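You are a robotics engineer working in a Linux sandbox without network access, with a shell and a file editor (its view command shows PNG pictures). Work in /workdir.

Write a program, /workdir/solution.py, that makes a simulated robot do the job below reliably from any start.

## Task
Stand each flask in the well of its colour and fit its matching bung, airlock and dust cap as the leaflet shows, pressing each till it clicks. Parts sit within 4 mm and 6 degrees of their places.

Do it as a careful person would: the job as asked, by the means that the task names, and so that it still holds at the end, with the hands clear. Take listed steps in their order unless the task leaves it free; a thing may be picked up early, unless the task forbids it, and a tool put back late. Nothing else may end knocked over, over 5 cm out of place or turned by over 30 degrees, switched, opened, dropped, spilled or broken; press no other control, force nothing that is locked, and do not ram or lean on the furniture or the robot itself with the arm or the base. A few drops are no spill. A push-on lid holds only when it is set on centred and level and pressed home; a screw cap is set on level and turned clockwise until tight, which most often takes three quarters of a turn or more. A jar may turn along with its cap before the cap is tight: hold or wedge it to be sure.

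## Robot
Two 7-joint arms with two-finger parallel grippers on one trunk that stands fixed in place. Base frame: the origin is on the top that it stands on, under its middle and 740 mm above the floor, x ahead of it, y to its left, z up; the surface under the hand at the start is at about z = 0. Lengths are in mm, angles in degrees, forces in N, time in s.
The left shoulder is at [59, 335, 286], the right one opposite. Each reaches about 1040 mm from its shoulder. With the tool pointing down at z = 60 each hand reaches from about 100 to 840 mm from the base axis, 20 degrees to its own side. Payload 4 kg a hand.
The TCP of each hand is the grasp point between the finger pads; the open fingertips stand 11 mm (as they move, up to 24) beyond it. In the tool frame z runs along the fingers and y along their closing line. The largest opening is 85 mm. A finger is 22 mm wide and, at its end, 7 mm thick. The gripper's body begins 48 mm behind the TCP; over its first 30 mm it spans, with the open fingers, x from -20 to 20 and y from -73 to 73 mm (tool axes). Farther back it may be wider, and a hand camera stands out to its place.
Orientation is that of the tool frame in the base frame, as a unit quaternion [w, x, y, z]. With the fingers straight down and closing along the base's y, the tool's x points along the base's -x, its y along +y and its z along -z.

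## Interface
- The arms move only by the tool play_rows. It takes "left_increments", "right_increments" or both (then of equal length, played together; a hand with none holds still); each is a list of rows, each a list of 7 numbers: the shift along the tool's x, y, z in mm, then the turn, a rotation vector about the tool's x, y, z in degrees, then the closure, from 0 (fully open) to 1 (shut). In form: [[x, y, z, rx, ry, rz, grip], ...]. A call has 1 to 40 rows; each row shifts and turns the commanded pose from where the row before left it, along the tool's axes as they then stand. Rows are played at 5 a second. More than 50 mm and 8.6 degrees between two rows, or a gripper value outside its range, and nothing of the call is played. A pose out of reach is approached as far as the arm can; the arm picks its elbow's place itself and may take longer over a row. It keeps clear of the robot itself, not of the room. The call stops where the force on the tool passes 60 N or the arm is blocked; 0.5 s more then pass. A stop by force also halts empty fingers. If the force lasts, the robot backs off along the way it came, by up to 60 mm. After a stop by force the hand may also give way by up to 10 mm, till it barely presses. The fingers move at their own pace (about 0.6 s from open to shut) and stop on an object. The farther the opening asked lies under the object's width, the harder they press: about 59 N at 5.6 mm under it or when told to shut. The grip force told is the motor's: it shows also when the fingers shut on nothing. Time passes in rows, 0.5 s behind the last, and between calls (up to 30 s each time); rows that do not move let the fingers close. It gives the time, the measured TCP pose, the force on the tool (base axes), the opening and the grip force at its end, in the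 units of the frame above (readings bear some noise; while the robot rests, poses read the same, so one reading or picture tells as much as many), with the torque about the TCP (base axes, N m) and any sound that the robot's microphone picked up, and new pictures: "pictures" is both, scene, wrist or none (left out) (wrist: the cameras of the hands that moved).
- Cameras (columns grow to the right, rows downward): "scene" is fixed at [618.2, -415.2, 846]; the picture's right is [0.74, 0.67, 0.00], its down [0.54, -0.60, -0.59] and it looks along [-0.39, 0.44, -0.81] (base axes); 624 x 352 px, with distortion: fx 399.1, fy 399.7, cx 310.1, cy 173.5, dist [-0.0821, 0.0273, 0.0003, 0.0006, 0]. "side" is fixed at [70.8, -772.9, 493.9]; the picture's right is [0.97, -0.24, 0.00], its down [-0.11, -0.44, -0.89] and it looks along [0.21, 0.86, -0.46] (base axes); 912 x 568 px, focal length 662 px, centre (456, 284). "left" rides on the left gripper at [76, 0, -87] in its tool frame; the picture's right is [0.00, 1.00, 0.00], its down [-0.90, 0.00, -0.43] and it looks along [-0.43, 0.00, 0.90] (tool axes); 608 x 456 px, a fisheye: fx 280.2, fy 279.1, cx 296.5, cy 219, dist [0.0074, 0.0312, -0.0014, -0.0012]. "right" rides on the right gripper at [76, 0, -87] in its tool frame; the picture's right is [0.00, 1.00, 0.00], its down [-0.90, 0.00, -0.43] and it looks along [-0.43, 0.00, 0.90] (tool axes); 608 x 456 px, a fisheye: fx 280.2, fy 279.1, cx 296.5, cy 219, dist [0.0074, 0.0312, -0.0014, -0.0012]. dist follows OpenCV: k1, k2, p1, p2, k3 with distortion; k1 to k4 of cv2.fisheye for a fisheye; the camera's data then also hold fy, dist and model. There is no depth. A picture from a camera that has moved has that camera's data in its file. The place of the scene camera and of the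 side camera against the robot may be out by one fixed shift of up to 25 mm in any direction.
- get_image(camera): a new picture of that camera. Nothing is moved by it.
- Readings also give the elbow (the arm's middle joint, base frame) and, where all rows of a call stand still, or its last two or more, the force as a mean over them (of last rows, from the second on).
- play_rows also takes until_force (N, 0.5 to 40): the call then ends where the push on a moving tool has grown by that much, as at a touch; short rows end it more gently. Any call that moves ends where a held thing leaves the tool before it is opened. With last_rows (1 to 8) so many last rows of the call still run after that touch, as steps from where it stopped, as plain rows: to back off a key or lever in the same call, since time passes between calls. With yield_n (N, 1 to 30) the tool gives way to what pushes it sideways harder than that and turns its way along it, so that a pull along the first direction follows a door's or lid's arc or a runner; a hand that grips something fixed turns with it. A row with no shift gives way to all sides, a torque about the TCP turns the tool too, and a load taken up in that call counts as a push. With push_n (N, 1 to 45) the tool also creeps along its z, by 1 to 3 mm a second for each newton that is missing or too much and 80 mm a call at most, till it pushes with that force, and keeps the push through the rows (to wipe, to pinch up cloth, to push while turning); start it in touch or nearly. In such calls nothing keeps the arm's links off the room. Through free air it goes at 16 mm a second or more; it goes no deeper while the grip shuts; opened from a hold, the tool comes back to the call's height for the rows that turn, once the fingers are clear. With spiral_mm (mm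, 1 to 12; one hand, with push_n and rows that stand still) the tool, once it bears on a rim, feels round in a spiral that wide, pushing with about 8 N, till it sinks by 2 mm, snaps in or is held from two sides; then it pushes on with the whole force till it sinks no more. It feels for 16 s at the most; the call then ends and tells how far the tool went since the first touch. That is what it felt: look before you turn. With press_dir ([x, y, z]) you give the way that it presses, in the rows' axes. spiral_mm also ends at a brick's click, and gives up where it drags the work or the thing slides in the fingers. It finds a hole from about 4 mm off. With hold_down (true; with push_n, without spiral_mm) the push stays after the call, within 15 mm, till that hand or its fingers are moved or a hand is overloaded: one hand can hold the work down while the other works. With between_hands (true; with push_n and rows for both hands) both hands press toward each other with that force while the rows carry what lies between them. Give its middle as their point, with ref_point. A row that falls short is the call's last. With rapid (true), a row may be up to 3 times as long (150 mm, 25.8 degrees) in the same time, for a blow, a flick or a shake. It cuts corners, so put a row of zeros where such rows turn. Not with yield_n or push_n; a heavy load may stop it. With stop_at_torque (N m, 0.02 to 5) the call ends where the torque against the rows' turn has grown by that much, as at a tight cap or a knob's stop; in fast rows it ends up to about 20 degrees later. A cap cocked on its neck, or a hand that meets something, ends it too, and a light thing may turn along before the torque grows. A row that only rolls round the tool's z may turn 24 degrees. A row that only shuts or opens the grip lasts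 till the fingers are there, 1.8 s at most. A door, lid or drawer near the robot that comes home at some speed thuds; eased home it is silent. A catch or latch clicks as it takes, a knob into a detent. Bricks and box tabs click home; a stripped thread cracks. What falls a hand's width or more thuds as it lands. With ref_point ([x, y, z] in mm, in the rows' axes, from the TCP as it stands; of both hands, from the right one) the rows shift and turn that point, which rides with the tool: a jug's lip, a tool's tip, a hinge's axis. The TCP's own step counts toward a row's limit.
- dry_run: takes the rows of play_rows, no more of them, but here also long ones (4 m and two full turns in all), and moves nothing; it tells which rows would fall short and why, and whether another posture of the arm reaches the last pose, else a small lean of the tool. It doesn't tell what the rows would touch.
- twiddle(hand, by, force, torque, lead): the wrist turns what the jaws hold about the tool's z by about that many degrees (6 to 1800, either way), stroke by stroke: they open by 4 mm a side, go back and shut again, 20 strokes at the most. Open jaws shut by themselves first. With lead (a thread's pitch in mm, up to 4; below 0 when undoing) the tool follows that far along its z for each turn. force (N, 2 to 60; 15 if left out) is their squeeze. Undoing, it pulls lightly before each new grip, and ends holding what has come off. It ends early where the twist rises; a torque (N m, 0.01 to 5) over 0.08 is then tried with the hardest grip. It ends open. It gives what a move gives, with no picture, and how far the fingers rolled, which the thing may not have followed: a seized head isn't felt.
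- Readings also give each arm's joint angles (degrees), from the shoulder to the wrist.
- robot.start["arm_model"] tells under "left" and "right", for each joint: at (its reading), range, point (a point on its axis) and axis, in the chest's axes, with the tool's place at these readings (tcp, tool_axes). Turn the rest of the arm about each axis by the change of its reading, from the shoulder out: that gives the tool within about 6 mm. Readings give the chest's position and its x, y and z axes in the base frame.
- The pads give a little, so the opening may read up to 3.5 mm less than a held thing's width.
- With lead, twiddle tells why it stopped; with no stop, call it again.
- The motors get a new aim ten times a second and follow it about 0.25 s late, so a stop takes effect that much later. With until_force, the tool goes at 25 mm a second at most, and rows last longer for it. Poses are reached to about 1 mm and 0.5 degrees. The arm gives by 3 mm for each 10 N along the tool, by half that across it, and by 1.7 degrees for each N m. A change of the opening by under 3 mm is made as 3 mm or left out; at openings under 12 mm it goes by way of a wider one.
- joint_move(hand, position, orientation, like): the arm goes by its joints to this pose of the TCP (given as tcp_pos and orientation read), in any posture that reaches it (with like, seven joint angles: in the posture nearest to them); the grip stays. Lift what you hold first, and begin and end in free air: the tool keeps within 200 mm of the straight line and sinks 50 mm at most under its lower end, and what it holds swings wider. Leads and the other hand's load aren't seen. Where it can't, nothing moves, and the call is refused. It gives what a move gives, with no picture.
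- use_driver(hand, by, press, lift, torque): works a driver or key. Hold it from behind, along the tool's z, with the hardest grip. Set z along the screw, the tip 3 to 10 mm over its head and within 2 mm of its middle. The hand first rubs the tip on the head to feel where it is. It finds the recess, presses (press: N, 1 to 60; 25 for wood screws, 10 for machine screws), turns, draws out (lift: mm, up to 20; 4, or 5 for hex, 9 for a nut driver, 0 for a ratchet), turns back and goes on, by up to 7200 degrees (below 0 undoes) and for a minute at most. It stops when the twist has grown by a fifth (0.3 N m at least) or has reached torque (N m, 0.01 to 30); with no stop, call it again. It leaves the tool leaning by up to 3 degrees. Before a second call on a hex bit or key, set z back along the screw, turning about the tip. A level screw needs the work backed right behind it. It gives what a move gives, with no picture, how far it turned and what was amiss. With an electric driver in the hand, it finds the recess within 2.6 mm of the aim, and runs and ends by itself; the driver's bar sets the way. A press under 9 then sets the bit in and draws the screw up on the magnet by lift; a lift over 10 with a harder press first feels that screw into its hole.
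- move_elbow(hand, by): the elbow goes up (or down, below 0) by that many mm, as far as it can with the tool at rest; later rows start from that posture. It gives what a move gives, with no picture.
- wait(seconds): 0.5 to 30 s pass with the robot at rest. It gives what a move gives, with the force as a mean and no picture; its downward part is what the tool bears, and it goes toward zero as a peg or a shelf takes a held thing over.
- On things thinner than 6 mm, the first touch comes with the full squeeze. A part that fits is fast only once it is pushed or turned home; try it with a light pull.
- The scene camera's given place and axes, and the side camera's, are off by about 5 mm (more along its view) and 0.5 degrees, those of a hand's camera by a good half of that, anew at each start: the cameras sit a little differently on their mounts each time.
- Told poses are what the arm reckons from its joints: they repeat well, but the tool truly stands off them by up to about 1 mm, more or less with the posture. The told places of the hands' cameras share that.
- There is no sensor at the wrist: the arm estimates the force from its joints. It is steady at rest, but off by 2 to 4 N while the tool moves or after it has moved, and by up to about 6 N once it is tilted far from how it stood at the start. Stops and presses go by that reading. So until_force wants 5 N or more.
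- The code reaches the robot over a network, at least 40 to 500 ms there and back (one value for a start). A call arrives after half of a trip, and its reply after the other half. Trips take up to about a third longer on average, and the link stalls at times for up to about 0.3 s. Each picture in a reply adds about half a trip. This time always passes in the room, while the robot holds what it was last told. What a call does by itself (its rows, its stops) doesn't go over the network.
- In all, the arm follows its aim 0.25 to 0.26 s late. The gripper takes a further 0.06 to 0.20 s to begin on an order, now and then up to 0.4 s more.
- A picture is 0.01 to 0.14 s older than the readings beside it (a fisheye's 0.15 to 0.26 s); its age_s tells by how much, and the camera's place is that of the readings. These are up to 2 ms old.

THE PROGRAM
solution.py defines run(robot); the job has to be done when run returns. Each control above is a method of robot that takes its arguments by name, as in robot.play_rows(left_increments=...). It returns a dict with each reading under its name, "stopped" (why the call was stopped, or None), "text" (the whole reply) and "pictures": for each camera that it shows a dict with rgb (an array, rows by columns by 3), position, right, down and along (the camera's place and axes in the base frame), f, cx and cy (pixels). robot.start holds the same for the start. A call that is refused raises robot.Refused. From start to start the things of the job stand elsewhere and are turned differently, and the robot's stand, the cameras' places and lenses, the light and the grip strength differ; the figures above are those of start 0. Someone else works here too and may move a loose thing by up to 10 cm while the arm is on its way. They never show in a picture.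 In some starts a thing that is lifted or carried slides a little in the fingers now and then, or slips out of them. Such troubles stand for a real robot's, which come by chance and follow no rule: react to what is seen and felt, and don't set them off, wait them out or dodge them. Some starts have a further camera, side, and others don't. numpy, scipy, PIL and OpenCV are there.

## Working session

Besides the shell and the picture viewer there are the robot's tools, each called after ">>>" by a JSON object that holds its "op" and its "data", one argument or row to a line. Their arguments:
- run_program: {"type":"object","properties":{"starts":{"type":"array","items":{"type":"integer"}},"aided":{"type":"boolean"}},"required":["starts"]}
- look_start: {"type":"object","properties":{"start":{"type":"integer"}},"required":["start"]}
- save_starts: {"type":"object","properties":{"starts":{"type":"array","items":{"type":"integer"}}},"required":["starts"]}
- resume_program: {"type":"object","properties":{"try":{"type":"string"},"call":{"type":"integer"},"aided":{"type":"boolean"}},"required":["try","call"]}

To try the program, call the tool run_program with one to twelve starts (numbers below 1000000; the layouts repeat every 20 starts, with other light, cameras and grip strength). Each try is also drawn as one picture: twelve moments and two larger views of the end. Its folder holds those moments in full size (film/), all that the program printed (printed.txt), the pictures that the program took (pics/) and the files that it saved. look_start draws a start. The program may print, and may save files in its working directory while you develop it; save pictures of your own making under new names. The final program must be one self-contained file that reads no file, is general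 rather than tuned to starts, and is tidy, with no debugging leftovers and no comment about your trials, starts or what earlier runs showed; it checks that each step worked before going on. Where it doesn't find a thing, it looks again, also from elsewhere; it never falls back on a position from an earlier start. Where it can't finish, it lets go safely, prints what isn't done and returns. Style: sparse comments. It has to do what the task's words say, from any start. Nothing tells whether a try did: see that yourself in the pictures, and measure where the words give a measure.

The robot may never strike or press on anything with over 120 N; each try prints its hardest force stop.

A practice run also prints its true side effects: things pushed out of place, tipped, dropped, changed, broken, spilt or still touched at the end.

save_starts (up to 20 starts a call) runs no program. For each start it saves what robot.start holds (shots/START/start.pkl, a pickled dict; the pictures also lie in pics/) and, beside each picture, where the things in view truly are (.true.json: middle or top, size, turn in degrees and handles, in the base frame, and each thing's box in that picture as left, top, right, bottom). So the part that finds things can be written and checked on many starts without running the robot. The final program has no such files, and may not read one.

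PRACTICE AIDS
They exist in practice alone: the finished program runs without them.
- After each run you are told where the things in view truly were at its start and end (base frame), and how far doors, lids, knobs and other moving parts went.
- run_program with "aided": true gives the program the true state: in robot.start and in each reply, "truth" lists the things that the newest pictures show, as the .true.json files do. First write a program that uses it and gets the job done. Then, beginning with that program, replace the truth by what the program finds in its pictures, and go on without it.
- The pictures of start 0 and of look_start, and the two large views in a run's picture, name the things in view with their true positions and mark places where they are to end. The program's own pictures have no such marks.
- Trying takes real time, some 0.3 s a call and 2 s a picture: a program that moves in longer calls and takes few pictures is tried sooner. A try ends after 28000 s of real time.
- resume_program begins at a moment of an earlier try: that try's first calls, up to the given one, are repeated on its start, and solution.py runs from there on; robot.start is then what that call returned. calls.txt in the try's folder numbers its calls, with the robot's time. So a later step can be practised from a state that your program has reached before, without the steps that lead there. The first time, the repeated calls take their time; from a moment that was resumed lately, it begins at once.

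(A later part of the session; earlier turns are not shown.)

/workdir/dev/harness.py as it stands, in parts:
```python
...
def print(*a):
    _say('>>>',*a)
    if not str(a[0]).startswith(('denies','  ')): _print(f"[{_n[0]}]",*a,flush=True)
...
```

View /workdir/runs/028_start103/film.png

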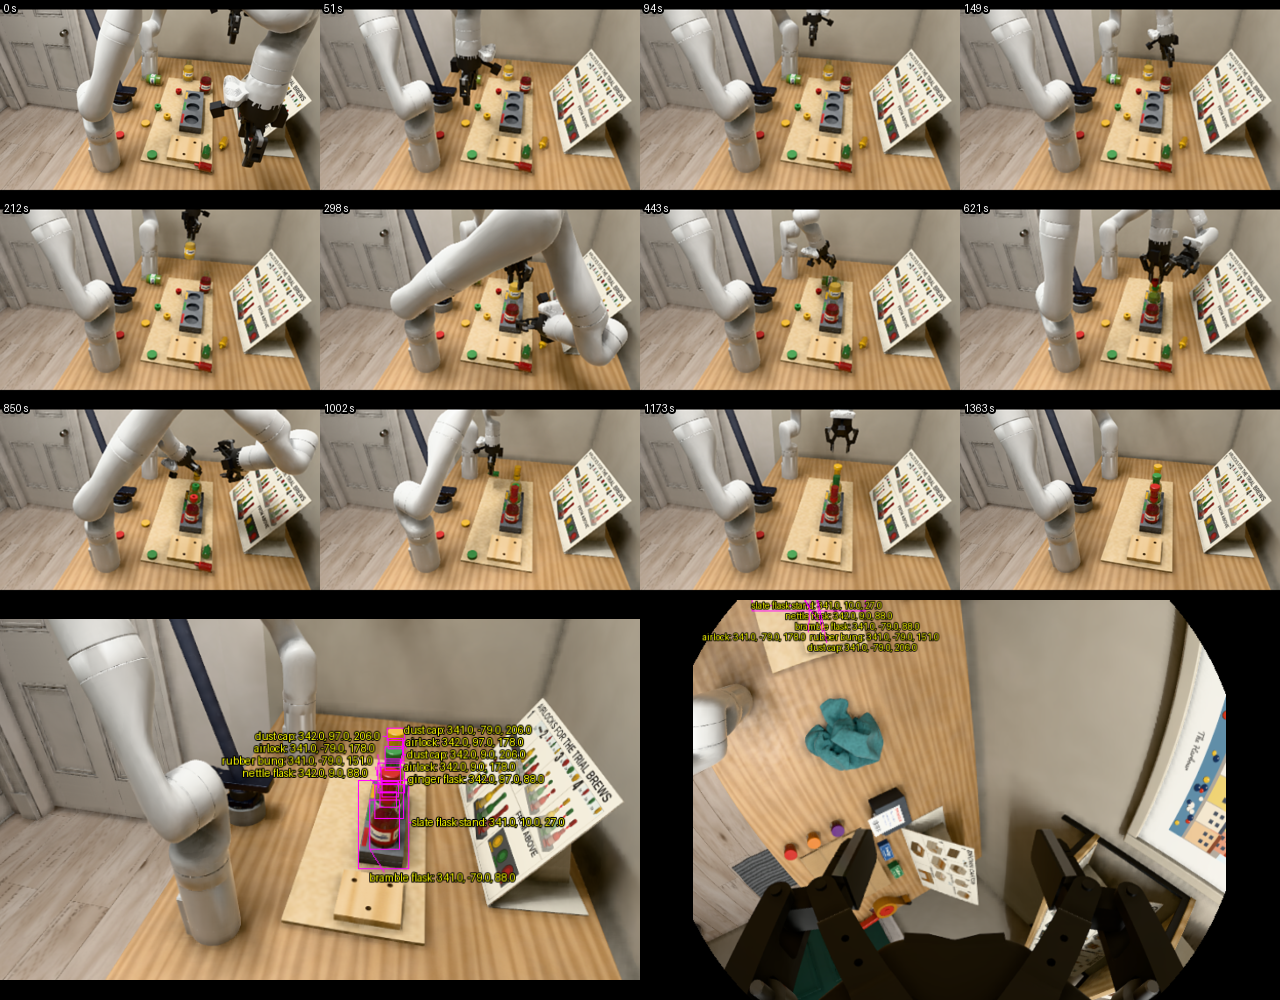

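```bash
cd /workdir && cp -r src /tmp/src_028 && cp solution.py /tmp/solution_028.py && for f in runs/0[12]*/dbg.txt; do awk -v f=$f '/inspect/{ins=$0} / pick /{p=$0;n++} /held #/{h=$0} /dropping/{d=1} /left the tool/{ if(!d) print f, "pick#" n, substr(ins,index(ins,"inspect")+8,18), substr(p,1,75), substr($0,1,55); } /looking again/{d=0}' $f; done | cut -c6-230; cat runs/028_start103/printed.txt; ls runs/028_start103/pics | head -50 | tr '\n' ' '
```

```text
022_start53/dbg.txt pick#1 green flask #13 [  [36 110s]   pick right w58 slant 45 tilt 47 open 74 cost 12.3 [46 131s]    ! play_rows None stopped in row 5 (right h
023_start60/dbg.txt pick#1 red dust cap #13 [ [36 105s]   pick left w37 slant 150 tilt 30 open 53 cost 13.2 [51 141s]    ! joint_move thud stopped (left hand): the
023_start60/dbg.txt pick#4 green airlock #58  [207 536s]   pick left w9 slant -105 tilt 33 open 15 cost 24.2 [222 573s]    ! joint_move thud stopped (left hand): th
024_start61/dbg.txt pick#2 green dust cap #24 [87 250s]   pick left w37 slant 60 tilt 60 open 53 cost 16.0 [101 290s]    ! joint_move None stopped (left hand): th
024_start66/dbg.txt pick#3 green dust cap #27 [113 301s]   pick left w37 slant 60 tilt 60 open 53 cost 15.6 [125 332s]    ! joint_move None stopped (left hand): th
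026_start72/dbg.txt pick#4 red bung #40 [208. [129 264s]   pick right w31 slant 75 tilt 12 open 47 cost 14.0 [136 282s]    ! joint_move thud stopped (right hand): t
027_start83/dbg.txt pick#3 green flask #31 [  [95 240s]   pick right w58 slant -90 tilt 30 open 74 cost 14.6 [101 273s]    ! play_rows None stopped in row 5 (right 
027_start83/dbg.txt pick#5 green flask #50 [  [150 392s]   pick left w32 slant -30 tilt 63 open 48 cost 39.6 [167 450s]    ! joint_move thud stopped (left hand): th
027_start88/dbg.txt pick#2 yellow flask #22 [ [61 157s]   pick left w32 slant 0 tilt 0 open 48 cost 9.1 [68 171s]    ! play_rows None stopped in row 5 (left ha
the red flask left the fingers; looking again
All parts are fitted.
000_left.json 000_left.png 000_right.json 000_right.png 000_scene.json 000_scene.png 000_side.json 000_side.png 012_right.json 012_right.png 018_right.json 018_right.png 021_right.json 021_right.png 024_right.json 024_right.png 027_right.json 027_right.png 030_right.json 030_right.png 035_left.json 035_left.png 038_left.json 038_left.png 041_left.json 041_left.png 044_left.json 044_left.png 047_left.json 047_left.png 050_left.json 050_left.png 053_left.json 053_left.png 055_left.json 055_left.png 059_left.json 059_left.png 068_left.json 068_left.png 070_left.json 070_left.png 072_left.json 072_left.png 075_left.json 075_left.png 077_left.json 077_left.png 079_left.json 079_left.png 
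```

>>> {"op": "run_program", "data": {
  "starts": [110,111,112,113,114,115,116,117,118,119]
}}

```text
start 110: the program ran to its end; ended at 947 s after 515 calls; force stops 0; side effects: none; picture: runs/029_start110/film.png
truly, at the start (base frame, mm): slate flask stand middle [340.0, 10.0, 27.0], turned -90.0 degrees; ginger flask middle [254.0, 399.0, 27.0], turned -6.0 degrees; nettle flask middle [238.0, 3.0, 70.0], turned -175.0 degrees; bramble flask middle [363.0, 230.0, 70.0], turned -26.0 degrees; rubber bung middle [124.0, -151.0, 14.0], turned 148.0 degrees; airlock middle [429.0, -133.0, 24.0], turned 65.0 degrees; dust cap middle [207.0, -155.0, 16.0], turned -114.0 degrees; rubber bung middle [240.0, 140.0, 23.0], turned -157.0 degrees; airlock middle [367.0, -414.0, 15.0], turned -90.0 degrees; dust cap middle [191.0, -229.0, 16.0], turned 119.0 degrees; rubber bung middle [190.0, 77.0, 23.0], turned 34.0 degrees; airlock middle [422.0, -225.0, 24.0], turned -21.0 degrees; dust cap middle [103.0, -17.0, 7.0], turned 136.0 degrees; airlock leaflet middle [613.0, -55.0, 133.0], turned -92.0 degrees; airlock parts board middle [305.0, 10.0, 13.0], turned -90.0 degrees
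truly, at the end (base frame, mm): slate flask stand middle [340.0, 10.0, 27.0], turned -90.0 degrees; ginger flask middle [340.0, 97.0, 88.0], turned 127.0 degrees; nettle flask middle [339.0, 10.0, 88.0], turned 173.0 degrees; bramble flask middle [341.0, -79.0, 88.0], turned -42.0 degrees; rubber bung middle [340.0, 97.0, 151.0], turned -172.0 degrees; airlock middle [340.0, 97.0, 178.0], turned 70.0 degrees; dust cap middle [340.0, 97.0, 206.0], turned -53.0 degrees; rubber bung middle [339.0, 10.0, 151.0], turned -175.0 degrees; airlock middle [339.0, 10.0, 178.0], turned -149.0 degrees; dust cap middle [339.0, 10.0, 206.0], turned -179.0 degrees; rubber bung middle [341.0, -79.0, 151.0], turned -1.0 degrees; airlock middle [341.0, -79.0, 178.0], turned -167.0 degrees; dust cap middle [341.0, -79.0, 206.0], turned -154.0 degrees
All parts are fitted.

start 111: the program ran to its end; ended at 1373 s after 621 calls; force stops 0; side effects: none; picture: runs/029_start111/film.png
truly, at the start (base frame, mm): slate flask stand middle [340.0, 110.0, 27.0], turned -90.0 degrees; ginger flask middle [340.0, 407.0, 70.0], turned -161.0 degrees; nettle flask middle [231.0, 359.0, 70.0], turned 3.0 degrees; bramble flask middle [321.0, 313.0, 70.0], turned -50.0 degrees; rubber bung middle [68.0, 76.0, 14.0], turned 73.0 degrees; airlock middle [437.0, 230.0, 24.0], turned 0.0 degrees; dust cap middle [207.0, -59.0, 16.0], turned -27.0 degrees; rubber bung middle [243.0, 231.0, 23.0], turned 2.0 degrees; airlock middle [188.0, -154.0, 24.0], turned 142.0 degrees; dust cap middle [285.0, -205.0, 15.0], turned -1.0 degrees; rubber bung middle [177.0, 119.0, 23.0], turned 76.0 degrees; airlock middle [361.0, -316.0, 15.0], turned -99.0 degrees; dust cap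 middle [108.0, 10.0, 7.0], turned 128.0 degrees; airlock leaflet middle [608.0, 57.0, 133.0], turned -87.0 degrees; airlock parts board middle [305.0, 110.0, 13.0], turned -90.0 degrees
truly, at the end (base frame, mm): slate flask stand middle [340.0, 110.0, 27.0], turned -90.0 degrees; ginger flask middle [340.0, 199.0, 88.0], turned 143.0 degrees; nettle flask middle [341.0, 111.0, 88.0], turned -51.0 degrees; bramble flask middle [341.0, 23.0, 88.0], turned -51.0 degrees; rubber bung middle [340.0, 199.0, 151.0], turned 20.0 degrees; airlock middle [340.0, 199.0, 178.0], turned 80.0 degrees; dust cap middle [340.0, 199.0, 206.0], turned -16.0 degrees; rubber bung middle [341.0, 111.0, 151.0], turned -3.0 degrees; airlock middle [341.0, 111.0, 178.0], turned -130.0 degrees; dust cap middle [341.0, 111.0, 206.0], turned 13.0 degrees; rubber bung middle [341.0, 23.0, 151.0], turned 57.0 degrees; airlock middle [341.0, 23.0, 178.0], turned -127.0 degrees; dust cap middle [341.0, 23.0, 206.0], turned 162.0 degrees
All parts are fitted.

start 112: the program ran to its end; ended at 1145 s after 540 calls; force stops 0; side effects: none; picture: runs/029_start112/film.png
truly, at the start (base frame, mm): slate flask stand middle [340.0, 10.0, 27.0], turned -90.0 degrees; ginger flask middle [309.0, 308.0, 70.0], turned 14.0 degrees; nettle flask middle [225.0, 210.0, 70.0], turned -90.0 degrees; bramble flask middle [426.0, 202.0, 70.0], turned 109.0 degrees; rubber bung middle [135.0, -22.0, 14.0], turned 65.0 degrees; airlock middle [502.0, -147.0, 15.0], turned -158.0 degrees; dust cap middle [138.0, -147.0, 7.0], turned 155.0 degrees; rubber bung middle [194.0, 111.0, 23.0], turned 151.0 degrees; airlock middle [210.0, -249.0, 24.0], turned 171.0 degrees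; dust cap middle [165.0, -239.0, 13.0], turned 70.0 degrees; rubber bung middle [208.0, 333.0, 14.0], turned -157.0 degrees; airlock middle [407.0, -235.0, 24.0], turned 175.0 degrees; dust cap middle [260.0, -123.0, 16.0], turned -99.0 degrees; airlock leaflet middle [621.0, -72.0, 133.0], turned -96.0 degrees; airlock parts board middle [305.0, 10.0, 13.0], turned -90.0 degrees; teal t-shirt middle [308.0, -539.0, 35.0], its own corners (two of the hem, then the upper outer ends) [[333.0, -599.0, 1.0], [286.0, -548.0, 1.0], [319.0, -433.0, 1.0], [348.0, -515.0, 1.0]], the middle of its top edge [330.0, -523.0, 77.0], 17% lying open
truly, at the end (base frame, mm): slate flask stand middle [340.0, 9.0, 27.0], turned -90.0 degrees; ginger flask middle [341.0, 97.0, 88.0], turned -41.0 degrees; nettle flask middle [340.0, 9.0, 88.0], turned -134.0 degrees; bramble flask middle [339.0, -79.0, 88.0], turned 69.0 degrees; rubber bung middle [341.0, 97.0, 151.0], turned 123.0 degrees; airlock middle [341.0, 97.0, 178.0], turned -38.0 degrees; dust cap middle [341.0, 97.0, 206.0], turned -146.0 degrees; rubber bung middle [340.0, 9.0, 151.0], turned 114.0 degrees; airlock middle [340.0, 9.0, 178.0], turned 4.0 degrees; dust cap middle [340.0, 9.0, 206.0], turned 40.0 degrees; rubber bung middle [339.0, -79.0, 151.0], turned -14.0 degrees; airlock middle [339.0, -79.0, 178.0], turned 114.0 degrees; dust cap middle [339.0, -79.0, 206.0], turned -80.0 degrees
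All parts are fitted.

start 113: the program ran to its end; ended at 1075 s after 496 calls; force stops 0; side effects: none; picture: runs/029_start113/film.png
truly, at the start (base frame, mm): slate flask stand middle [340.0, 10.0, 27.0], turned -90.0 degrees; ginger flask middle [287.0, 312.0, 70.0], turned 45.0 degrees; nettle flask middle [93.0, 144.0, 27.0], turned -94.0 degrees; bramble flask middle [392.0, 226.0, 70.0], turned 119.0 degrees; rubber bung middle [114.0, -106.0, 14.0], turned -130.0 degrees; airlock middle [430.0, -77.0, 24.0], turned 117.0 degrees; dust cap middle [169.0, -172.0, 14.0], turned 19.0 degrees; rubber bung middle [412.0, 300.0, 23.0], turned 177.0 degrees; airlock middle [247.0, -368.0, 15.0], turned 70.0 degrees; dust cap middle [217.0, -240.0, 16.0], turned -90.0 degrees; rubber bung middle [208.0, 39.0, 23.0], turned 12.0 degrees; airlock middle [423.0, -282.0, 24.0], turned -110.0 degrees; dust cap middle [235.0, -34.0, 16.0], turned 50.0 degrees; airlock leaflet middle [623.0, 82.0, 133.0], turned -90.0 degrees; airlock parts board middle [305.0, 10.0, 13.0], turned -90.0 degrees; teal t-shirt middle [308.0, -539.0, 35.0], its own corners (two of the hem, then the upper outer ends) [[333.0, -599.0, 1.0], [286.0, -548.0, 1.0], [319.0, -433.0, 1.0], [348.0, -515.0, 1.0]], the middle of its top edge [330.0, -523.0, 77.0], 17% lying open
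truly, at the end (base frame, mm): slate flask stand middle [341.0, 9.0, 27.0], turned -90.0 degrees; ginger flask middle [340.0, 97.0, 88.0], turned 2.0 degrees; nettle flask middle [341.0, 10.0, 88.0], turned 113.0 degrees; bramble flask middle [341.0, -78.0, 88.0], turned 59.0 degrees; rubber bung middle [340.0, 97.0, 151.0], turned -61.0 degrees; airlock middle [340.0, 97.0, 178.0], turned 87.0 degrees; dust cap middle [340.0, 97.0, 206.0], turned 79.0 degrees; rubber bung middle [341.0, 10.0, 151.0], turned 126.0 degrees; airlock middle [341.0, 10.0, 178.0], turned -56.0 degrees; dust cap middle [341.0, 10.0, 206.0], turned -58.0 degrees; rubber bung middle [341.0, -78.0, 151.0], turned -12.0 degrees; airlock middle [341.0, -78.0, 178.0], turned 131.0 degrees; dust cap middle [341.0, -78.0, 206.0], turned 50.0 degrees
All parts are fitted.

start 114: the program ran to its end; ended at 1622 s after 630 calls; force stops 0; side effects: none; picture: runs/029_start114/film.png
truly, at the start (base frame, mm): slate flask stand middle [297.0, -34.0, 27.0], turned -90.0 degrees; ginger flask middle [264.0, 368.0, 27.0], turned 8.0 degrees; nettle flask middle [45.0, 136.0, 27.0], turned 86.0 degrees; bramble flask middle [349.0, 163.0, 70.0], turned -113.0 degrees; rubber bung middle [81.0, -107.0, 14.0], turned 135.0 degrees; airlock middle [365.0, -232.0, 24.0], turned -29.0 degrees; dust cap middle [205.0, -164.0, 16.0], turned -177.0 degrees; rubber bung middle [204.0, 100.0, 23.0], turned -146.0 degrees; airlock middle [204.0, -265.0, 24.0], turned 170.0 degrees; dust cap middle [233.0, -343.0, 16.0], turned -6.0 degrees; rubber bung middle [216.0, 6.0, 23.0], turned 56.0 degrees; airlock middle [376.0, -320.0, 24.0], turned -23.0 degrees; dust cap middle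 [31.0, -201.0, 7.0], turned 126.0 degrees; airlock leaflet middle [520.0, -122.0, 133.0], turned -93.0 degrees; teal t-shirt middle [258.0, -589.0, 35.0], its own corners (two of the hem, then the upper outer ends) [[283.0, -649.0, 1.0], [236.0, -598.0, 1.0], [269.0, -483.0, 1.0], [298.0, -565.0, 1.0]], the middle of its top edge [280.0, -573.0, 77.0], 17% lying open; airlock parts board middle [262.0, -34.0, 13.0], turned -90.0 degrees
truly, at the end (base frame, mm): slate flask stand middle [297.0, -34.0, 27.0], turned -90.0 degrees; ginger flask middle [299.0, 54.0, 88.0], turned 81.0 degrees; nettle flask middle [298.0, -35.0, 88.0], turned -157.0 degrees; bramble flask middle [297.0, -121.0, 88.0], turned -140.0 degrees; rubber bung middle [299.0, 54.0, 151.0], turned -91.0 degrees; airlock middle [299.0, 54.0, 178.0], turned -113.0 degrees; dust cap middle [299.0, 54.0, 206.0], turned -145.0 degrees; rubber bung middle [298.0, -35.0, 151.0], turned -147.0 degrees; airlock middle [298.0, -35.0, 178.0], turned 131.0 degrees; dust cap middle [298.0, -35.0, 206.0], turned 85.0 degrees; rubber bung middle [297.0, -121.0, 151.0], turned 30.0 degrees; airlock middle [297.0, -121.0, 178.0], turned -57.0 degrees; dust cap middle [297.0, -121.0, 206.0], turned -168.0 degrees
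the fingers missed the green bung; looking again
the yellow bung left the fingers; looking again
All parts are fitted.

start 115: the program ran to its end; ended at 1057 s after 550 calls; force stops 0; side effects: none; picture: runs/029_start115/film.png
truly, at the start (base frame, mm): slate flask stand middle [340.0, 10.0, 27.0], turned -90.0 degrees; ginger flask middle [356.0, 306.0, 70.0], turned -67.0 degrees; nettle flask middle [189.0, 290.0, 70.0], turned 70.0 degrees; bramble flask middle [523.0, 207.0, 27.0], turned 97.0 degrees; rubber bung middle [130.0, -56.0, 14.0], turned -166.0 degrees; airlock middle [520.0, -125.0, 15.0], turned 27.0 degrees; dust cap middle [252.0, -28.0, 16.0], turned 19.0 degrees; rubber bung middle [305.0, 214.0, 23.0], turned -88.0 degrees; airlock middle [530.0, -201.0, 15.0], turned 35.0 degrees; dust cap middle [240.0, -239.0, 16.0], turned 82.0 degrees; rubber bung middle [223.0, 113.0, 23.0], turned -135.0 degrees; airlock middle [313.0, -381.0, 15.0], turned 80.0 degrees; dust cap middle [82.0, -151.0, 7.0], turned -91.0 degrees; airlock leaflet middle [638.0, -29.0, 133.0], turned -89.0 degrees; airlock parts board middle [305.0, 10.0, 13.0], turned -90.0 degrees; teal t-shirt middle [308.0, -539.0, 35.0], its own corners (two of the hem, then the upper outer ends) [[333.0, -599.0, 1.0], [286.0, -548.0, 1.0], [319.0, -433.0, 1.0], [348.0, -515.0, 1.0]], the middle of its top edge [330.0, -523.0, 77.0], 17% lying open
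truly, at the end (base frame, mm): slate flask stand middle [340.0, 10.0, 27.0], turned -90.0 degrees; ginger flask middle [340.0, 97.0, 88.0], turned -98.0 degrees; nettle flask middle [341.0, 9.0, 88.0], turned 120.0 degrees; bramble flask middle [340.0, -77.0, 88.0], turned -68.0 degrees; rubber bung middle [340.0, 97.0, 151.0], turned -97.0 degrees; airlock middle [340.0, 97.0, 178.0], turned -44.0 degrees; dust cap middle [340.0, 97.0, 206.0], turned 53.0 degrees; rubber bung middle [341.0, 9.0, 151.0], turned -91.0 degrees; airlock middle [341.0, 9.0, 178.0], turned 24.0 degrees; dust cap middle [341.0, 9.0, 206.0], turned 109.0 degrees; rubber bung middle [340.0, -77.0, 151.0], turned -180.0 degrees; airlock middle [340.0, -77.0, 178.0], turned -128.0 degrees; dust cap middle [340.0, -77.0, 206.0], turned -49.0 degrees
All parts are fitted.

start 116: the program ran to its end; ended at 1109 s after 641 calls; force stops 0; side effects: none; picture: runs/029_start116/film.png
truly, at the start (base frame, mm): slate flask stand middle [347.0, 10.0, 27.0], turned -86.0 degrees; ginger flask middle [189.0, 302.0, 70.0], turned -11.0 degrees; nettle flask middle [187.0, 198.0, 70.0], turned 83.0 degrees; bramble flask middle [389.0, 217.0, 70.0], turned 98.0 degrees; rubber bung middle [240.0, -111.0, 23.0], turned 128.0 degrees; airlock middle [422.0, 53.0, 24.0], turned 129.0 degrees; dust cap middle [208.0, -190.0, 16.0], turned -167.0 degrees; rubber bung middle [356.0, 303.0, 23.0], turned 79.0 degrees; airlock middle [245.0, -308.0, 24.0], turned -112.0 degrees; dust cap middle [372.0, -304.0, 15.0], turned 159.0 degrees; rubber bung middle [187.0, 10.0, 23.0], turned 3.0 degrees; airlock middle [447.0, -270.0, 24.0], turned -11.0 degrees; dust cap middle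 [95.0, -103.0, 7.0], turned -154.0 degrees; airlock leaflet middle [606.0, -87.0, 133.0], turned -95.0 degrees; teal t-shirt middle [308.0, -539.0, 35.0], its own corners (two of the hem, then the upper outer ends) [[333.0, -599.0, 1.0], [286.0, -548.0, 1.0], [319.0, -433.0, 1.0], [348.0, -515.0, 1.0]], the middle of its top edge [330.0, -523.0, 77.0], 17% lying open; airlock parts board middle [312.0, 8.0, 13.0], turned -86.0 degrees
truly, at the end (base frame, mm): slate flask stand middle [348.0, 9.0, 27.0], turned -86.0 degrees; ginger flask middle [343.0, 96.0, 88.0], turned -139.0 degrees; nettle flask middle [347.0, 9.0, 88.0], turned 45.0 degrees; bramble flask middle [354.0, -79.0, 88.0], turned 73.0 degrees; rubber bung middle [343.0, 96.0, 151.0], turned 137.0 degrees; airlock middle [343.0, 96.0, 178.0], turned 108.0 degrees; dust cap middle [343.0, 96.0, 206.0], turned -145.0 degrees; rubber bung middle [347.0, 9.0, 151.0], turned 44.0 degrees; airlock middle [347.0, 9.0, 178.0], turned 16.0 degrees; dust cap middle [347.0, 9.0, 206.0], turned -136.0 degrees; rubber bung middle [354.0, -79.0, 151.0], turned 17.0 degrees; airlock middle [354.0, -79.0, 178.0], turned -53.0 degrees; dust cap middle [354.0, -79.0, 206.0], turned -111.0 degrees
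the red bung left the fingers; looking again
All parts are fitted.

start 117: the program ran to its end; ended at 1147 s after 520 calls; force stops 0; side effects: none; picture: runs/029_start117/film.png
truly, at the start (base frame, mm): slate flask stand middle [350.0, 13.0, 27.0], turned -89.0 degrees; ginger flask middle [214.0, 183.0, 70.0], turned 13.0 degrees; nettle flask middle [211.0, 276.0, 70.0], turned -133.0 degrees; bramble flask middle [422.0, 213.0, 70.0], turned 30.0 degrees; rubber bung middle [206.0, -45.0, 23.0], turned 103.0 degrees; airlock middle [392.0, -144.0, 24.0], turned 74.0 degrees; dust cap middle [116.0, -173.0, 7.0], turned -121.0 degrees; rubber bung middle [234.0, 112.0, 23.0], turned -89.0 degrees; airlock middle [384.0, -371.0, 15.0], turned 94.0 degrees; dust cap middle [179.0, -227.0, 13.0], turned 107.0 degrees; rubber bung middle [398.0, 349.0, 15.0], turned -2.0 degrees; airlock middle [280.0, -328.0, 15.0], turned 174.0 degrees; dust cap middle [107.0, -68.0, 7.0], turned -138.0 degrees; airlock leaflet middle [616.0, -58.0, 133.0], turned -90.0 degrees; airlock parts board middle [315.0, 13.0, 13.0], turned -89.0 degrees; teal t-shirt middle [308.0, -539.0, 35.0], its own corners (two of the hem, then the upper outer ends) [[333.0, -599.0, 1.0], [286.0, -548.0, 1.0], [319.0, -433.0, 1.0], [348.0, -515.0, 1.0]], the middle of its top edge [330.0, -523.0, 77.0], 17% lying open
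truly, at the end (base frame, mm): slate flask stand middle [350.0, 13.0, 27.0], turned -90.0 degrees; ginger flask middle [350.0, 101.0, 88.0], turned 5.0 degrees; nettle flask middle [350.0, 13.0, 88.0], turned 155.0 degrees; bramble flask middle [351.0, -75.0, 88.0], turned -23.0 degrees; rubber bung middle [350.0, 102.0, 152.0], turned 159.0 degrees; airlock middle [350.0, 102.0, 179.0], turned 27.0 degrees; dust cap middle [350.0, 102.0, 208.0], turned -70.0 degrees; rubber bung middle [350.0, 13.0, 151.0], turned -127.0 degrees; airlock middle [350.0, 13.0, 178.0], turned 88.0 degrees; dust cap middle [350.0, 13.0, 206.0], turned 139.0 degrees; rubber bung middle [351.0, -75.0, 151.0], turned 164.0 degrees; airlock middle [351.0, -75.0, 178.0], turned -33.0 degrees; dust cap middle [351.0, -75.0, 206.0], turned -80.0 degrees
All parts are fitted.

start 118: the program ran to its end; ended at 1040 s after 535 calls; force stops 0; side effects: none; picture: runs/029_start118/film.png
truly, at the start (base frame, mm): slate flask stand middle [340.0, 10.0, 27.0], turned -90.0 degrees; ginger flask middle [397.0, 400.0, 28.0], turned -5.0 degrees; nettle flask middle [108.0, 78.0, 27.0], turned -78.0 degrees; bramble flask middle [360.0, 210.0, 70.0], turned -90.0 degrees; rubber bung middle [127.0, -55.0, 14.0], turned -61.0 degrees; airlock middle [434.0, -8.0, 24.0], turned 115.0 degrees; dust cap middle [222.0, -181.0, 16.0], turned 175.0 degrees; rubber bung middle [316.0, 296.0, 23.0], turned -97.0 degrees; airlock middle [375.0, -427.0, 15.0], turned -75.0 degrees; dust cap middle [440.0, -249.0, 14.0], turned 34.0 degrees; rubber bung middle [191.0, 291.0, 23.0], turned -19.0 degrees; airlock middle [198.0, -229.0, 24.0], turned 140.0 degrees; dust cap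 middle [248.0, -85.0, 16.0], turned 119.0 degrees; airlock leaflet middle [612.0, 39.0, 133.0], turned -98.0 degrees; airlock parts board middle [305.0, 10.0, 13.0], turned -90.0 degrees; teal t-shirt middle [308.0, -539.0, 35.0], its own corners (two of the hem, then the upper outer ends) [[333.0, -599.0, 1.0], [286.0, -548.0, 1.0], [319.0, -433.0, 1.0], [348.0, -515.0, 1.0]], the middle of its top edge [330.0, -523.0, 77.0], 17% lying open
truly, at the end (base frame, mm): slate flask stand middle [341.0, 10.0, 27.0], turned -90.0 degrees; ginger flask middle [342.0, 97.0, 88.0], turned -146.0 degrees; nettle flask middle [342.0, 10.0, 88.0], turned -8.0 degrees; bramble flask middle [341.0, -78.0, 88.0], turned -97.0 degrees; rubber bung middle [342.0, 97.0, 151.0], turned -30.0 degrees; airlock middle [342.0, 97.0, 178.0], turned 71.0 degrees; dust cap middle [342.0, 97.0, 206.0], turned -134.0 degrees; rubber bung middle [342.0, 10.0, 151.0], turned -104.0 degrees; airlock middle [342.0, 10.0, 178.0], turned 49.0 degrees; dust cap middle [342.0, 10.0, 206.0], turned 74.0 degrees; rubber bung middle [341.0, -78.0, 151.0], turned -60.0 degrees; airlock middle [341.0, -78.0, 178.0], turned -131.0 degrees; dust cap middle [341.0, -78.0, 206.0], turned 107.0 degrees
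All parts are fitted.

start 119: the program ran to its end; ended at 1188 s after 536 calls; force stops 0; side effects: none; picture: runs/029_start119/film.png
truly, at the start (base frame, mm): slate flask stand middle [346.0, 121.0, 27.0], turned -91.0 degrees; ginger flask middle [254.0, 415.0, 70.0], turned -97.0 degrees; nettle flask middle [223.0, 240.0, 70.0], turned 60.0 degrees; bramble flask middle [403.0, 324.0, 70.0], turned -35.0 degrees; rubber bung middle [208.0, 68.0, 23.0], turned -101.0 degrees; airlock middle [354.0, -36.0, 37.0], turned -170.0 degrees; dust cap middle [220.0, -57.0, 16.0], turned -91.0 degrees; rubber bung middle [303.0, 325.0, 23.0], turned 100.0 degrees; airlock middle [428.0, -139.0, 24.0], turned 178.0 degrees; dust cap middle [227.0, 150.0, 16.0], turned 162.0 degrees; rubber bung middle [190.0, 320.0, 23.0], turned -24.0 degrees; airlock middle [353.0, -225.0, 15.0], turned -95.0 degrees; dust cap middle [106.0, 60.0, 7.0], turned 29.0 degrees; airlock leaflet middle [607.0, 62.0, 133.0], turned -93.0 degrees; airlock parts board middle [311.0, 121.0, 13.0], turned -91.0 degrees
truly, at the end (base frame, mm): slate flask stand middle [346.0, 122.0, 27.0], turned -91.0 degrees; ginger flask middle [349.0, 210.0, 88.0], turned -161.0 degrees; nettle flask middle [347.0, 122.0, 88.0], turned 24.0 degrees; bramble flask middle [346.0, 34.0, 88.0], turned -46.0 degrees; rubber bung middle [349.0, 210.0, 151.0], turned -82.0 degrees; airlock middle [349.0, 210.0, 178.0], turned 167.0 degrees; dust cap middle [349.0, 210.0, 206.0], turned -42.0 degrees; rubber bung middle [347.0, 122.0, 151.0], turned 95.0 degrees; airlock middle [347.0, 122.0, 178.0], turned -105.0 degrees; dust cap middle [347.0, 122.0, 206.0], turned 100.0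 degrees; rubber bung middle [346.0, 34.0, 151.0], turned -66.0 degrees; airlock middle [346.0, 34.0, 178.0], turned 43.0 degrees; dust cap middle [346.0, 34.0, 206.0], turned 20.0 degrees
All parts are fitted.
```

```bash
cd /workdir && cat dev/cover.py dev/evalg2.py dev/evalg.py dev/wall.py
```

```text
"""share of random tight poses that can be taken: cover.py kindindex count [gap]"""
import sys; sys.path.insert(0,'dev')
from evalg import *
def poses(kind,n,seed=0,gap=False):
    rnd=np.random.default_rng(seed); out=[]
    while len(out)<n:
        S=scene_of(int(rnd.choice([20,22,23,25,26,27,28,30,31,33,35,36,37,39]))); S.parts={}
        for k in KINDS[:KINDS.index(kind)+1]:
            for c in COLOURS:
                if (k,c)!=(kind,'yellow'): S.parts[k,c]=S.seated(k,c); S.fitted.add((k,c))
        sol=S.solids()
        lean=rnd.random()<.5
        for _ in range(3000):
            xy=S.board.point([rnd.uniform(140,175),rnd.uniform(-30,85),0]) if gap else S.board.point([rnd.uniform(-340,400),rnd.uniform(-300,260),0])
            tilt,h=kind.rests[rnd.integers(len(kind.rests))]
            if tilt==180 : continue
            p=Part(kind,'yellow',xy+(S.floor(xy)+h)*UP,heading(rnd.uniform(0,360),tilt))
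            if S.floor(xy)>30: continue
            if lean:
                p=replace(p,axis=heading(rnd.uniform(0,360),np.clip(tilt+rnd.normal()*25,0,180)))
                p=replace(p,centre=xy+(min(S.floor(xy),9)+kind.hang(p.axis[2]))*UP)
                if not S.leans(p): continue
            sk=p.skin(); d=[s.distance(sk).min() for s in sol+H[0].arm.column+H[1].arm.column]
            d2=[x for x,s in zip(d,sol+H[0].arm.column+H[1].arm.column) if s is not S.supports[0]]
            if min(d)>-0.7 and min(d2)<20 and S.floor(xy)<20:
                S.parts[p.key]=p; out.append((S,p)); break
    return out
if __name__=='__main__':
    kind=KINDS[int(sys.argv[1])]; res=collections.Counter()
    for i,(S,p) in enumerate(poses(kind,int(sys.argv[2]),gap='gap' in sys.argv)):
        t=time.time(); P=Planner(S,p,H); plan=P.best(fitting_grasps(kind),S.seated(*p.key)); r='direct' if plan else 'move' if P.can_take() else 'NONE'
        res[r]+=1
        if r=='NONE': print(i,r,S.board.local(p.centre).round(),p.centre.round(),'yaw %.0f tilt %.0f'%(yaw_of(p.axis),angle_between(p.axis,UP)),'%.1fs'%(time.time()-t),flush=True)
    print(kind.name,dict(res))
"""offline: the whole sequence of choices; prints the awkward ones"""
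import sys; sys.path.insert(0,'dev')
from evalg import *
exec(open('src/50_hand.py').read()+open('src/60_job.py').read())
for s in [int(a) for a in sys.argv[1:]]:
    S=scene_of(s); J=Job.__new__(Job); J.scene=S; J.hands=H; J.failed=collections.defaultdict(list); J.tries=collections.Counter(); out=[]
    J.inspect=lambda *a:[]; J.pick=lambda h,t,k,v:out.append((h,t))
    def fit(h,pl,g,fitted=True):
        p=S.parts[g.key]; t=out[-1][1]
        if not fitted or t.cost>17.5 or pl.cost>19: print(s,'fit ' if fitted else 'MOVE',str(p).ljust(15),p.centre.round().astype(int),'t%.0f'%angle_between(p.axis,UP),show((h,t,pl)),'%.0fs'%(time.time()-t0),flush=True)
        S.parts[g.key]=g; fitted and S.fitted.add(g.key)
    J.fit=fit; J.set_down=lambda h,g,pl:fit(h,pl,g,False)
    while J.due():
        t0=time.time()
        try: J.step()
        except Setback as e: print(s,e); break
import sys; sys.path.insert(0,'dev')
from evalp import *
def scene_of(s):
    d=pickle.load(open(f'/tmp/scene{s}.pkl','rb')); S=Scene(); S.board,S.stand,S.leaflet=(Spot(**d[k]) for k in('board','stand','leaflet')); S.wells=d['wells']
    b=S.board; S.supports=[b.box([0, 0, 0], [*BOARD_HALF, BOARD_TOP]), b.box([232.5, 25, 0], [57.5, 60, RACK_TOP]),S.stand.box([0, 0, 0], [*STAND_HALF, STAND_TOP])]
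    for c in d['cloth']: v=Voxels.__new__(Voxels); vars(v).update(c); S.cloth.append(v)
    for n,c,p,a in d['parts']:
        k=[k for k in KINDS if k.name==n][0]; S.parts[k,c]=Part(k,c,p,-a if k is CAP and a[2]<0 else a)
    return S
class FH:
    def __init__(s,n): s.name=n; s.arm=ARMS[n]; s.posture=s.arm.parked
H=[FH('left'),FH('right')]; H[0].other,H[1].other=H[1],H[0]
def show(plan):
    h,a,b=plan; g=a.grasp.part
    con=max(pad_contact(g,d)[0] for d in g.kind.grips if abs(2*d[0]-a.grasp.width)<.1) if not a.grasp.endwise else 0
    return f"{h.name[0]} w{a.grasp.width:.0f} slant {np.degrees(np.arctan2(g.axis[0],-g.axis[2])):.0f} con {con} open+{(a.opening-a.grasp.width)/2:.0f}/{(b.opening-a.grasp.width)/2:.0f} tilt {angle_between(a.rot[:,2],-UP):.0f}/{angle_between(b.rot[:,2],-UP):.0f} cost {a.grasp.cost:.1f} {a.cost:.1f} {b.cost:.1f} q {np.round(a.posture).astype(int)} {np.round(b.posture).astype(int)}"
if __name__=='__main__':
    t=time.time(); print([(len(grasps_of(k)),len(fitting_grasps(k))) for k in KINDS],time.time()-t, ARMS['left'].forward(ARMS['left'].parked)[::2])
    for s in [int(a) for a in sys.argv[1:] if a.isdigit()] or range(20,40):
        S=scene_of(s); print('==',s)
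        for k in KINDS:
            todo=sorted(COLOURS,key=lambda c:S.parts[k,c].axis[2])
            while todo:
                for c in todo:
                    t=time.time(); P=Planner(S,S.parts[k,c],H); plan=None if P.buried() else P.best(fitting_grasps(k),S.seated(k,c))
                    if plan is None or DEBUG or S.parts[k,c].axis[2]<.99 and k is not AIRLOCK or plan[1].cost+plan[2].cost>19 or time.time()-t>4: print('  ',str(P.part).ljust(15),np.round(P.part.centre).astype(int),'t%.0f'%angle_between(P.part.axis,UP),show(plan) if plan else 'NONE buried=%s'%P.buried(),'%.1fs'%(time.time()-t),flush=True)
                    if plan: break
                todo.remove(c); S.parts[k,c]=S.seated(k,c)
import sys; sys.path.insert(0,'dev')
from evalg import *
rnd=np.random.default_rng(1)
for kind in (AIRLOCK,BUNG,CAP):
  res=collections.Counter()
  for n in range(16):
    S=scene_of(int(rnd.choice([20,22,25,26,31])))
    for k in KINDS[:KINDS.index(kind)]:
        for c in COLOURS: S.parts[k,c]=S.seated(k,c); S.fitted.add((k,c))
    tilt,h=[r for r in kind.rests if 0<r[0]<180][0]
    p=Part(kind,'yellow',h*UP,heading(rnd.uniform(0,360),tilt)); m=p.skin().max(0)
    if n%4: y=rnd.choice([-1,1])*rnd.uniform(290,480)+S.leaflet.y; y=min(y,S.board.y+560); c=[S.board.x+460-m[0],y,h]
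    else: c=[rnd.uniform(150,650),S.board.y+605-m[1],h]
    p=S.parts[p.key]=replace(p,centre=np.array(c))
    t=time.time(); P=Planner(S,p,H); r='ok' if P.can_take() else 'NONE'; res[r]+=1
    if r=='NONE': print(kind.name,p.centre.round(),round(yaw_of(p.axis)),len(list(stances(p,grasps_of(kind),P.ground,P.solids))),'%.1f'%(time.time()-t))
  print(kind.name,dict(res),flush=True)
```

```bash
cd /workdir && python3 - <<'E'
import itertools
L=[l.split() for l in open('runs/029_start117/calls.txt')]
s=''
for k,g in itertools.groupby(L[:330],key=lambda l:l[3]):
    g=list(g); s+=f"{g[0][0]}:{k[0]}{len(g)} "
print(s)
E
head -c 600 runs/029_start117/pics/$(ls runs/029_start117/pics | grep json | sed -n 40p)
```

```text
1:j2 3:g1 4:j1 5:g1 6:j1 7:g1 8:j1 9:g1 10:j1 11:g1 12:j1 13:g1 14:j3 17:g1 18:j1 19:g1 20:j1 21:g1 22:j1 23:g1 24:j1 25:g1 26:j1 27:g1 28:j1 29:g1 30:j1 31:g1 32:p1 33:j1 34:g1 35:p3 38:j3 41:g2 43:p2 45:g2 47:p6 53:g2 55:j5 60:g1 61:j4 65:g1 66:p1 67:j2 69:g1 70:p3 73:j2 75:p1 76:j2 78:g2 80:p1 81:g2 83:p8 91:g2 93:j2 95:p1 96:j1 97:g1 98:j1 99:g1 100:p1 101:j1 102:g1 103:p3 106:j2 108:g2 110:p1 111:g2 113:p6 119:g2 121:j3 124:g1 125:j1 126:g1 127:p1 128:j1 129:g1 130:p4 134:j2 136:p1 137:j1 138:g2 140:p1 141:g2 143:p13 156:g2 158:j4 162:g1 163:j1 164:g1 165:p1 166:j1 167:g1 168:p3 171:j1 172:p1 173:j2 175:g2 177:p2 179:g2 181:p14 195:g2 197:j5 202:g1 203:j1 204:g1 205:p1 206:j1 207:g1 208:p3 211:j2 213:p1 214:j3 217:g2 219:p1 220:g2 222:p18 240:g2 242:j3 245:p1 246:j1 247:g1 248:j2 250:g1 251:p1 252:j1 253:g1 254:p5 259:j3 262:g2 264:p3 267:g2 269:p15 284:g2 286:j6 292:g1 293:j1 294:g1 295:p1 296:j1 297:g1 298:p4 302:j1 303:p1 304:j1 305:g2 307:p1 308:g2 310:p13 323:g2 325:j1 326:p1 327:j2 329:g1 330:j1 
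{"position": [453.0, 277.4, 215.4], "right": [-0.249, -0.4321, 0.8668], "down": [-0.7723, 0.6286, 0.0914], "along": [-0.5844, -0.6466, -0.4902], "f": 280.2, "cx": 296.5, "cy": 219.0, "fy": 279.1, "dist": [0.0074, 0.0312, -0.0014, -0.0012], "model": "fisheye", "age_s": 0.243}
```

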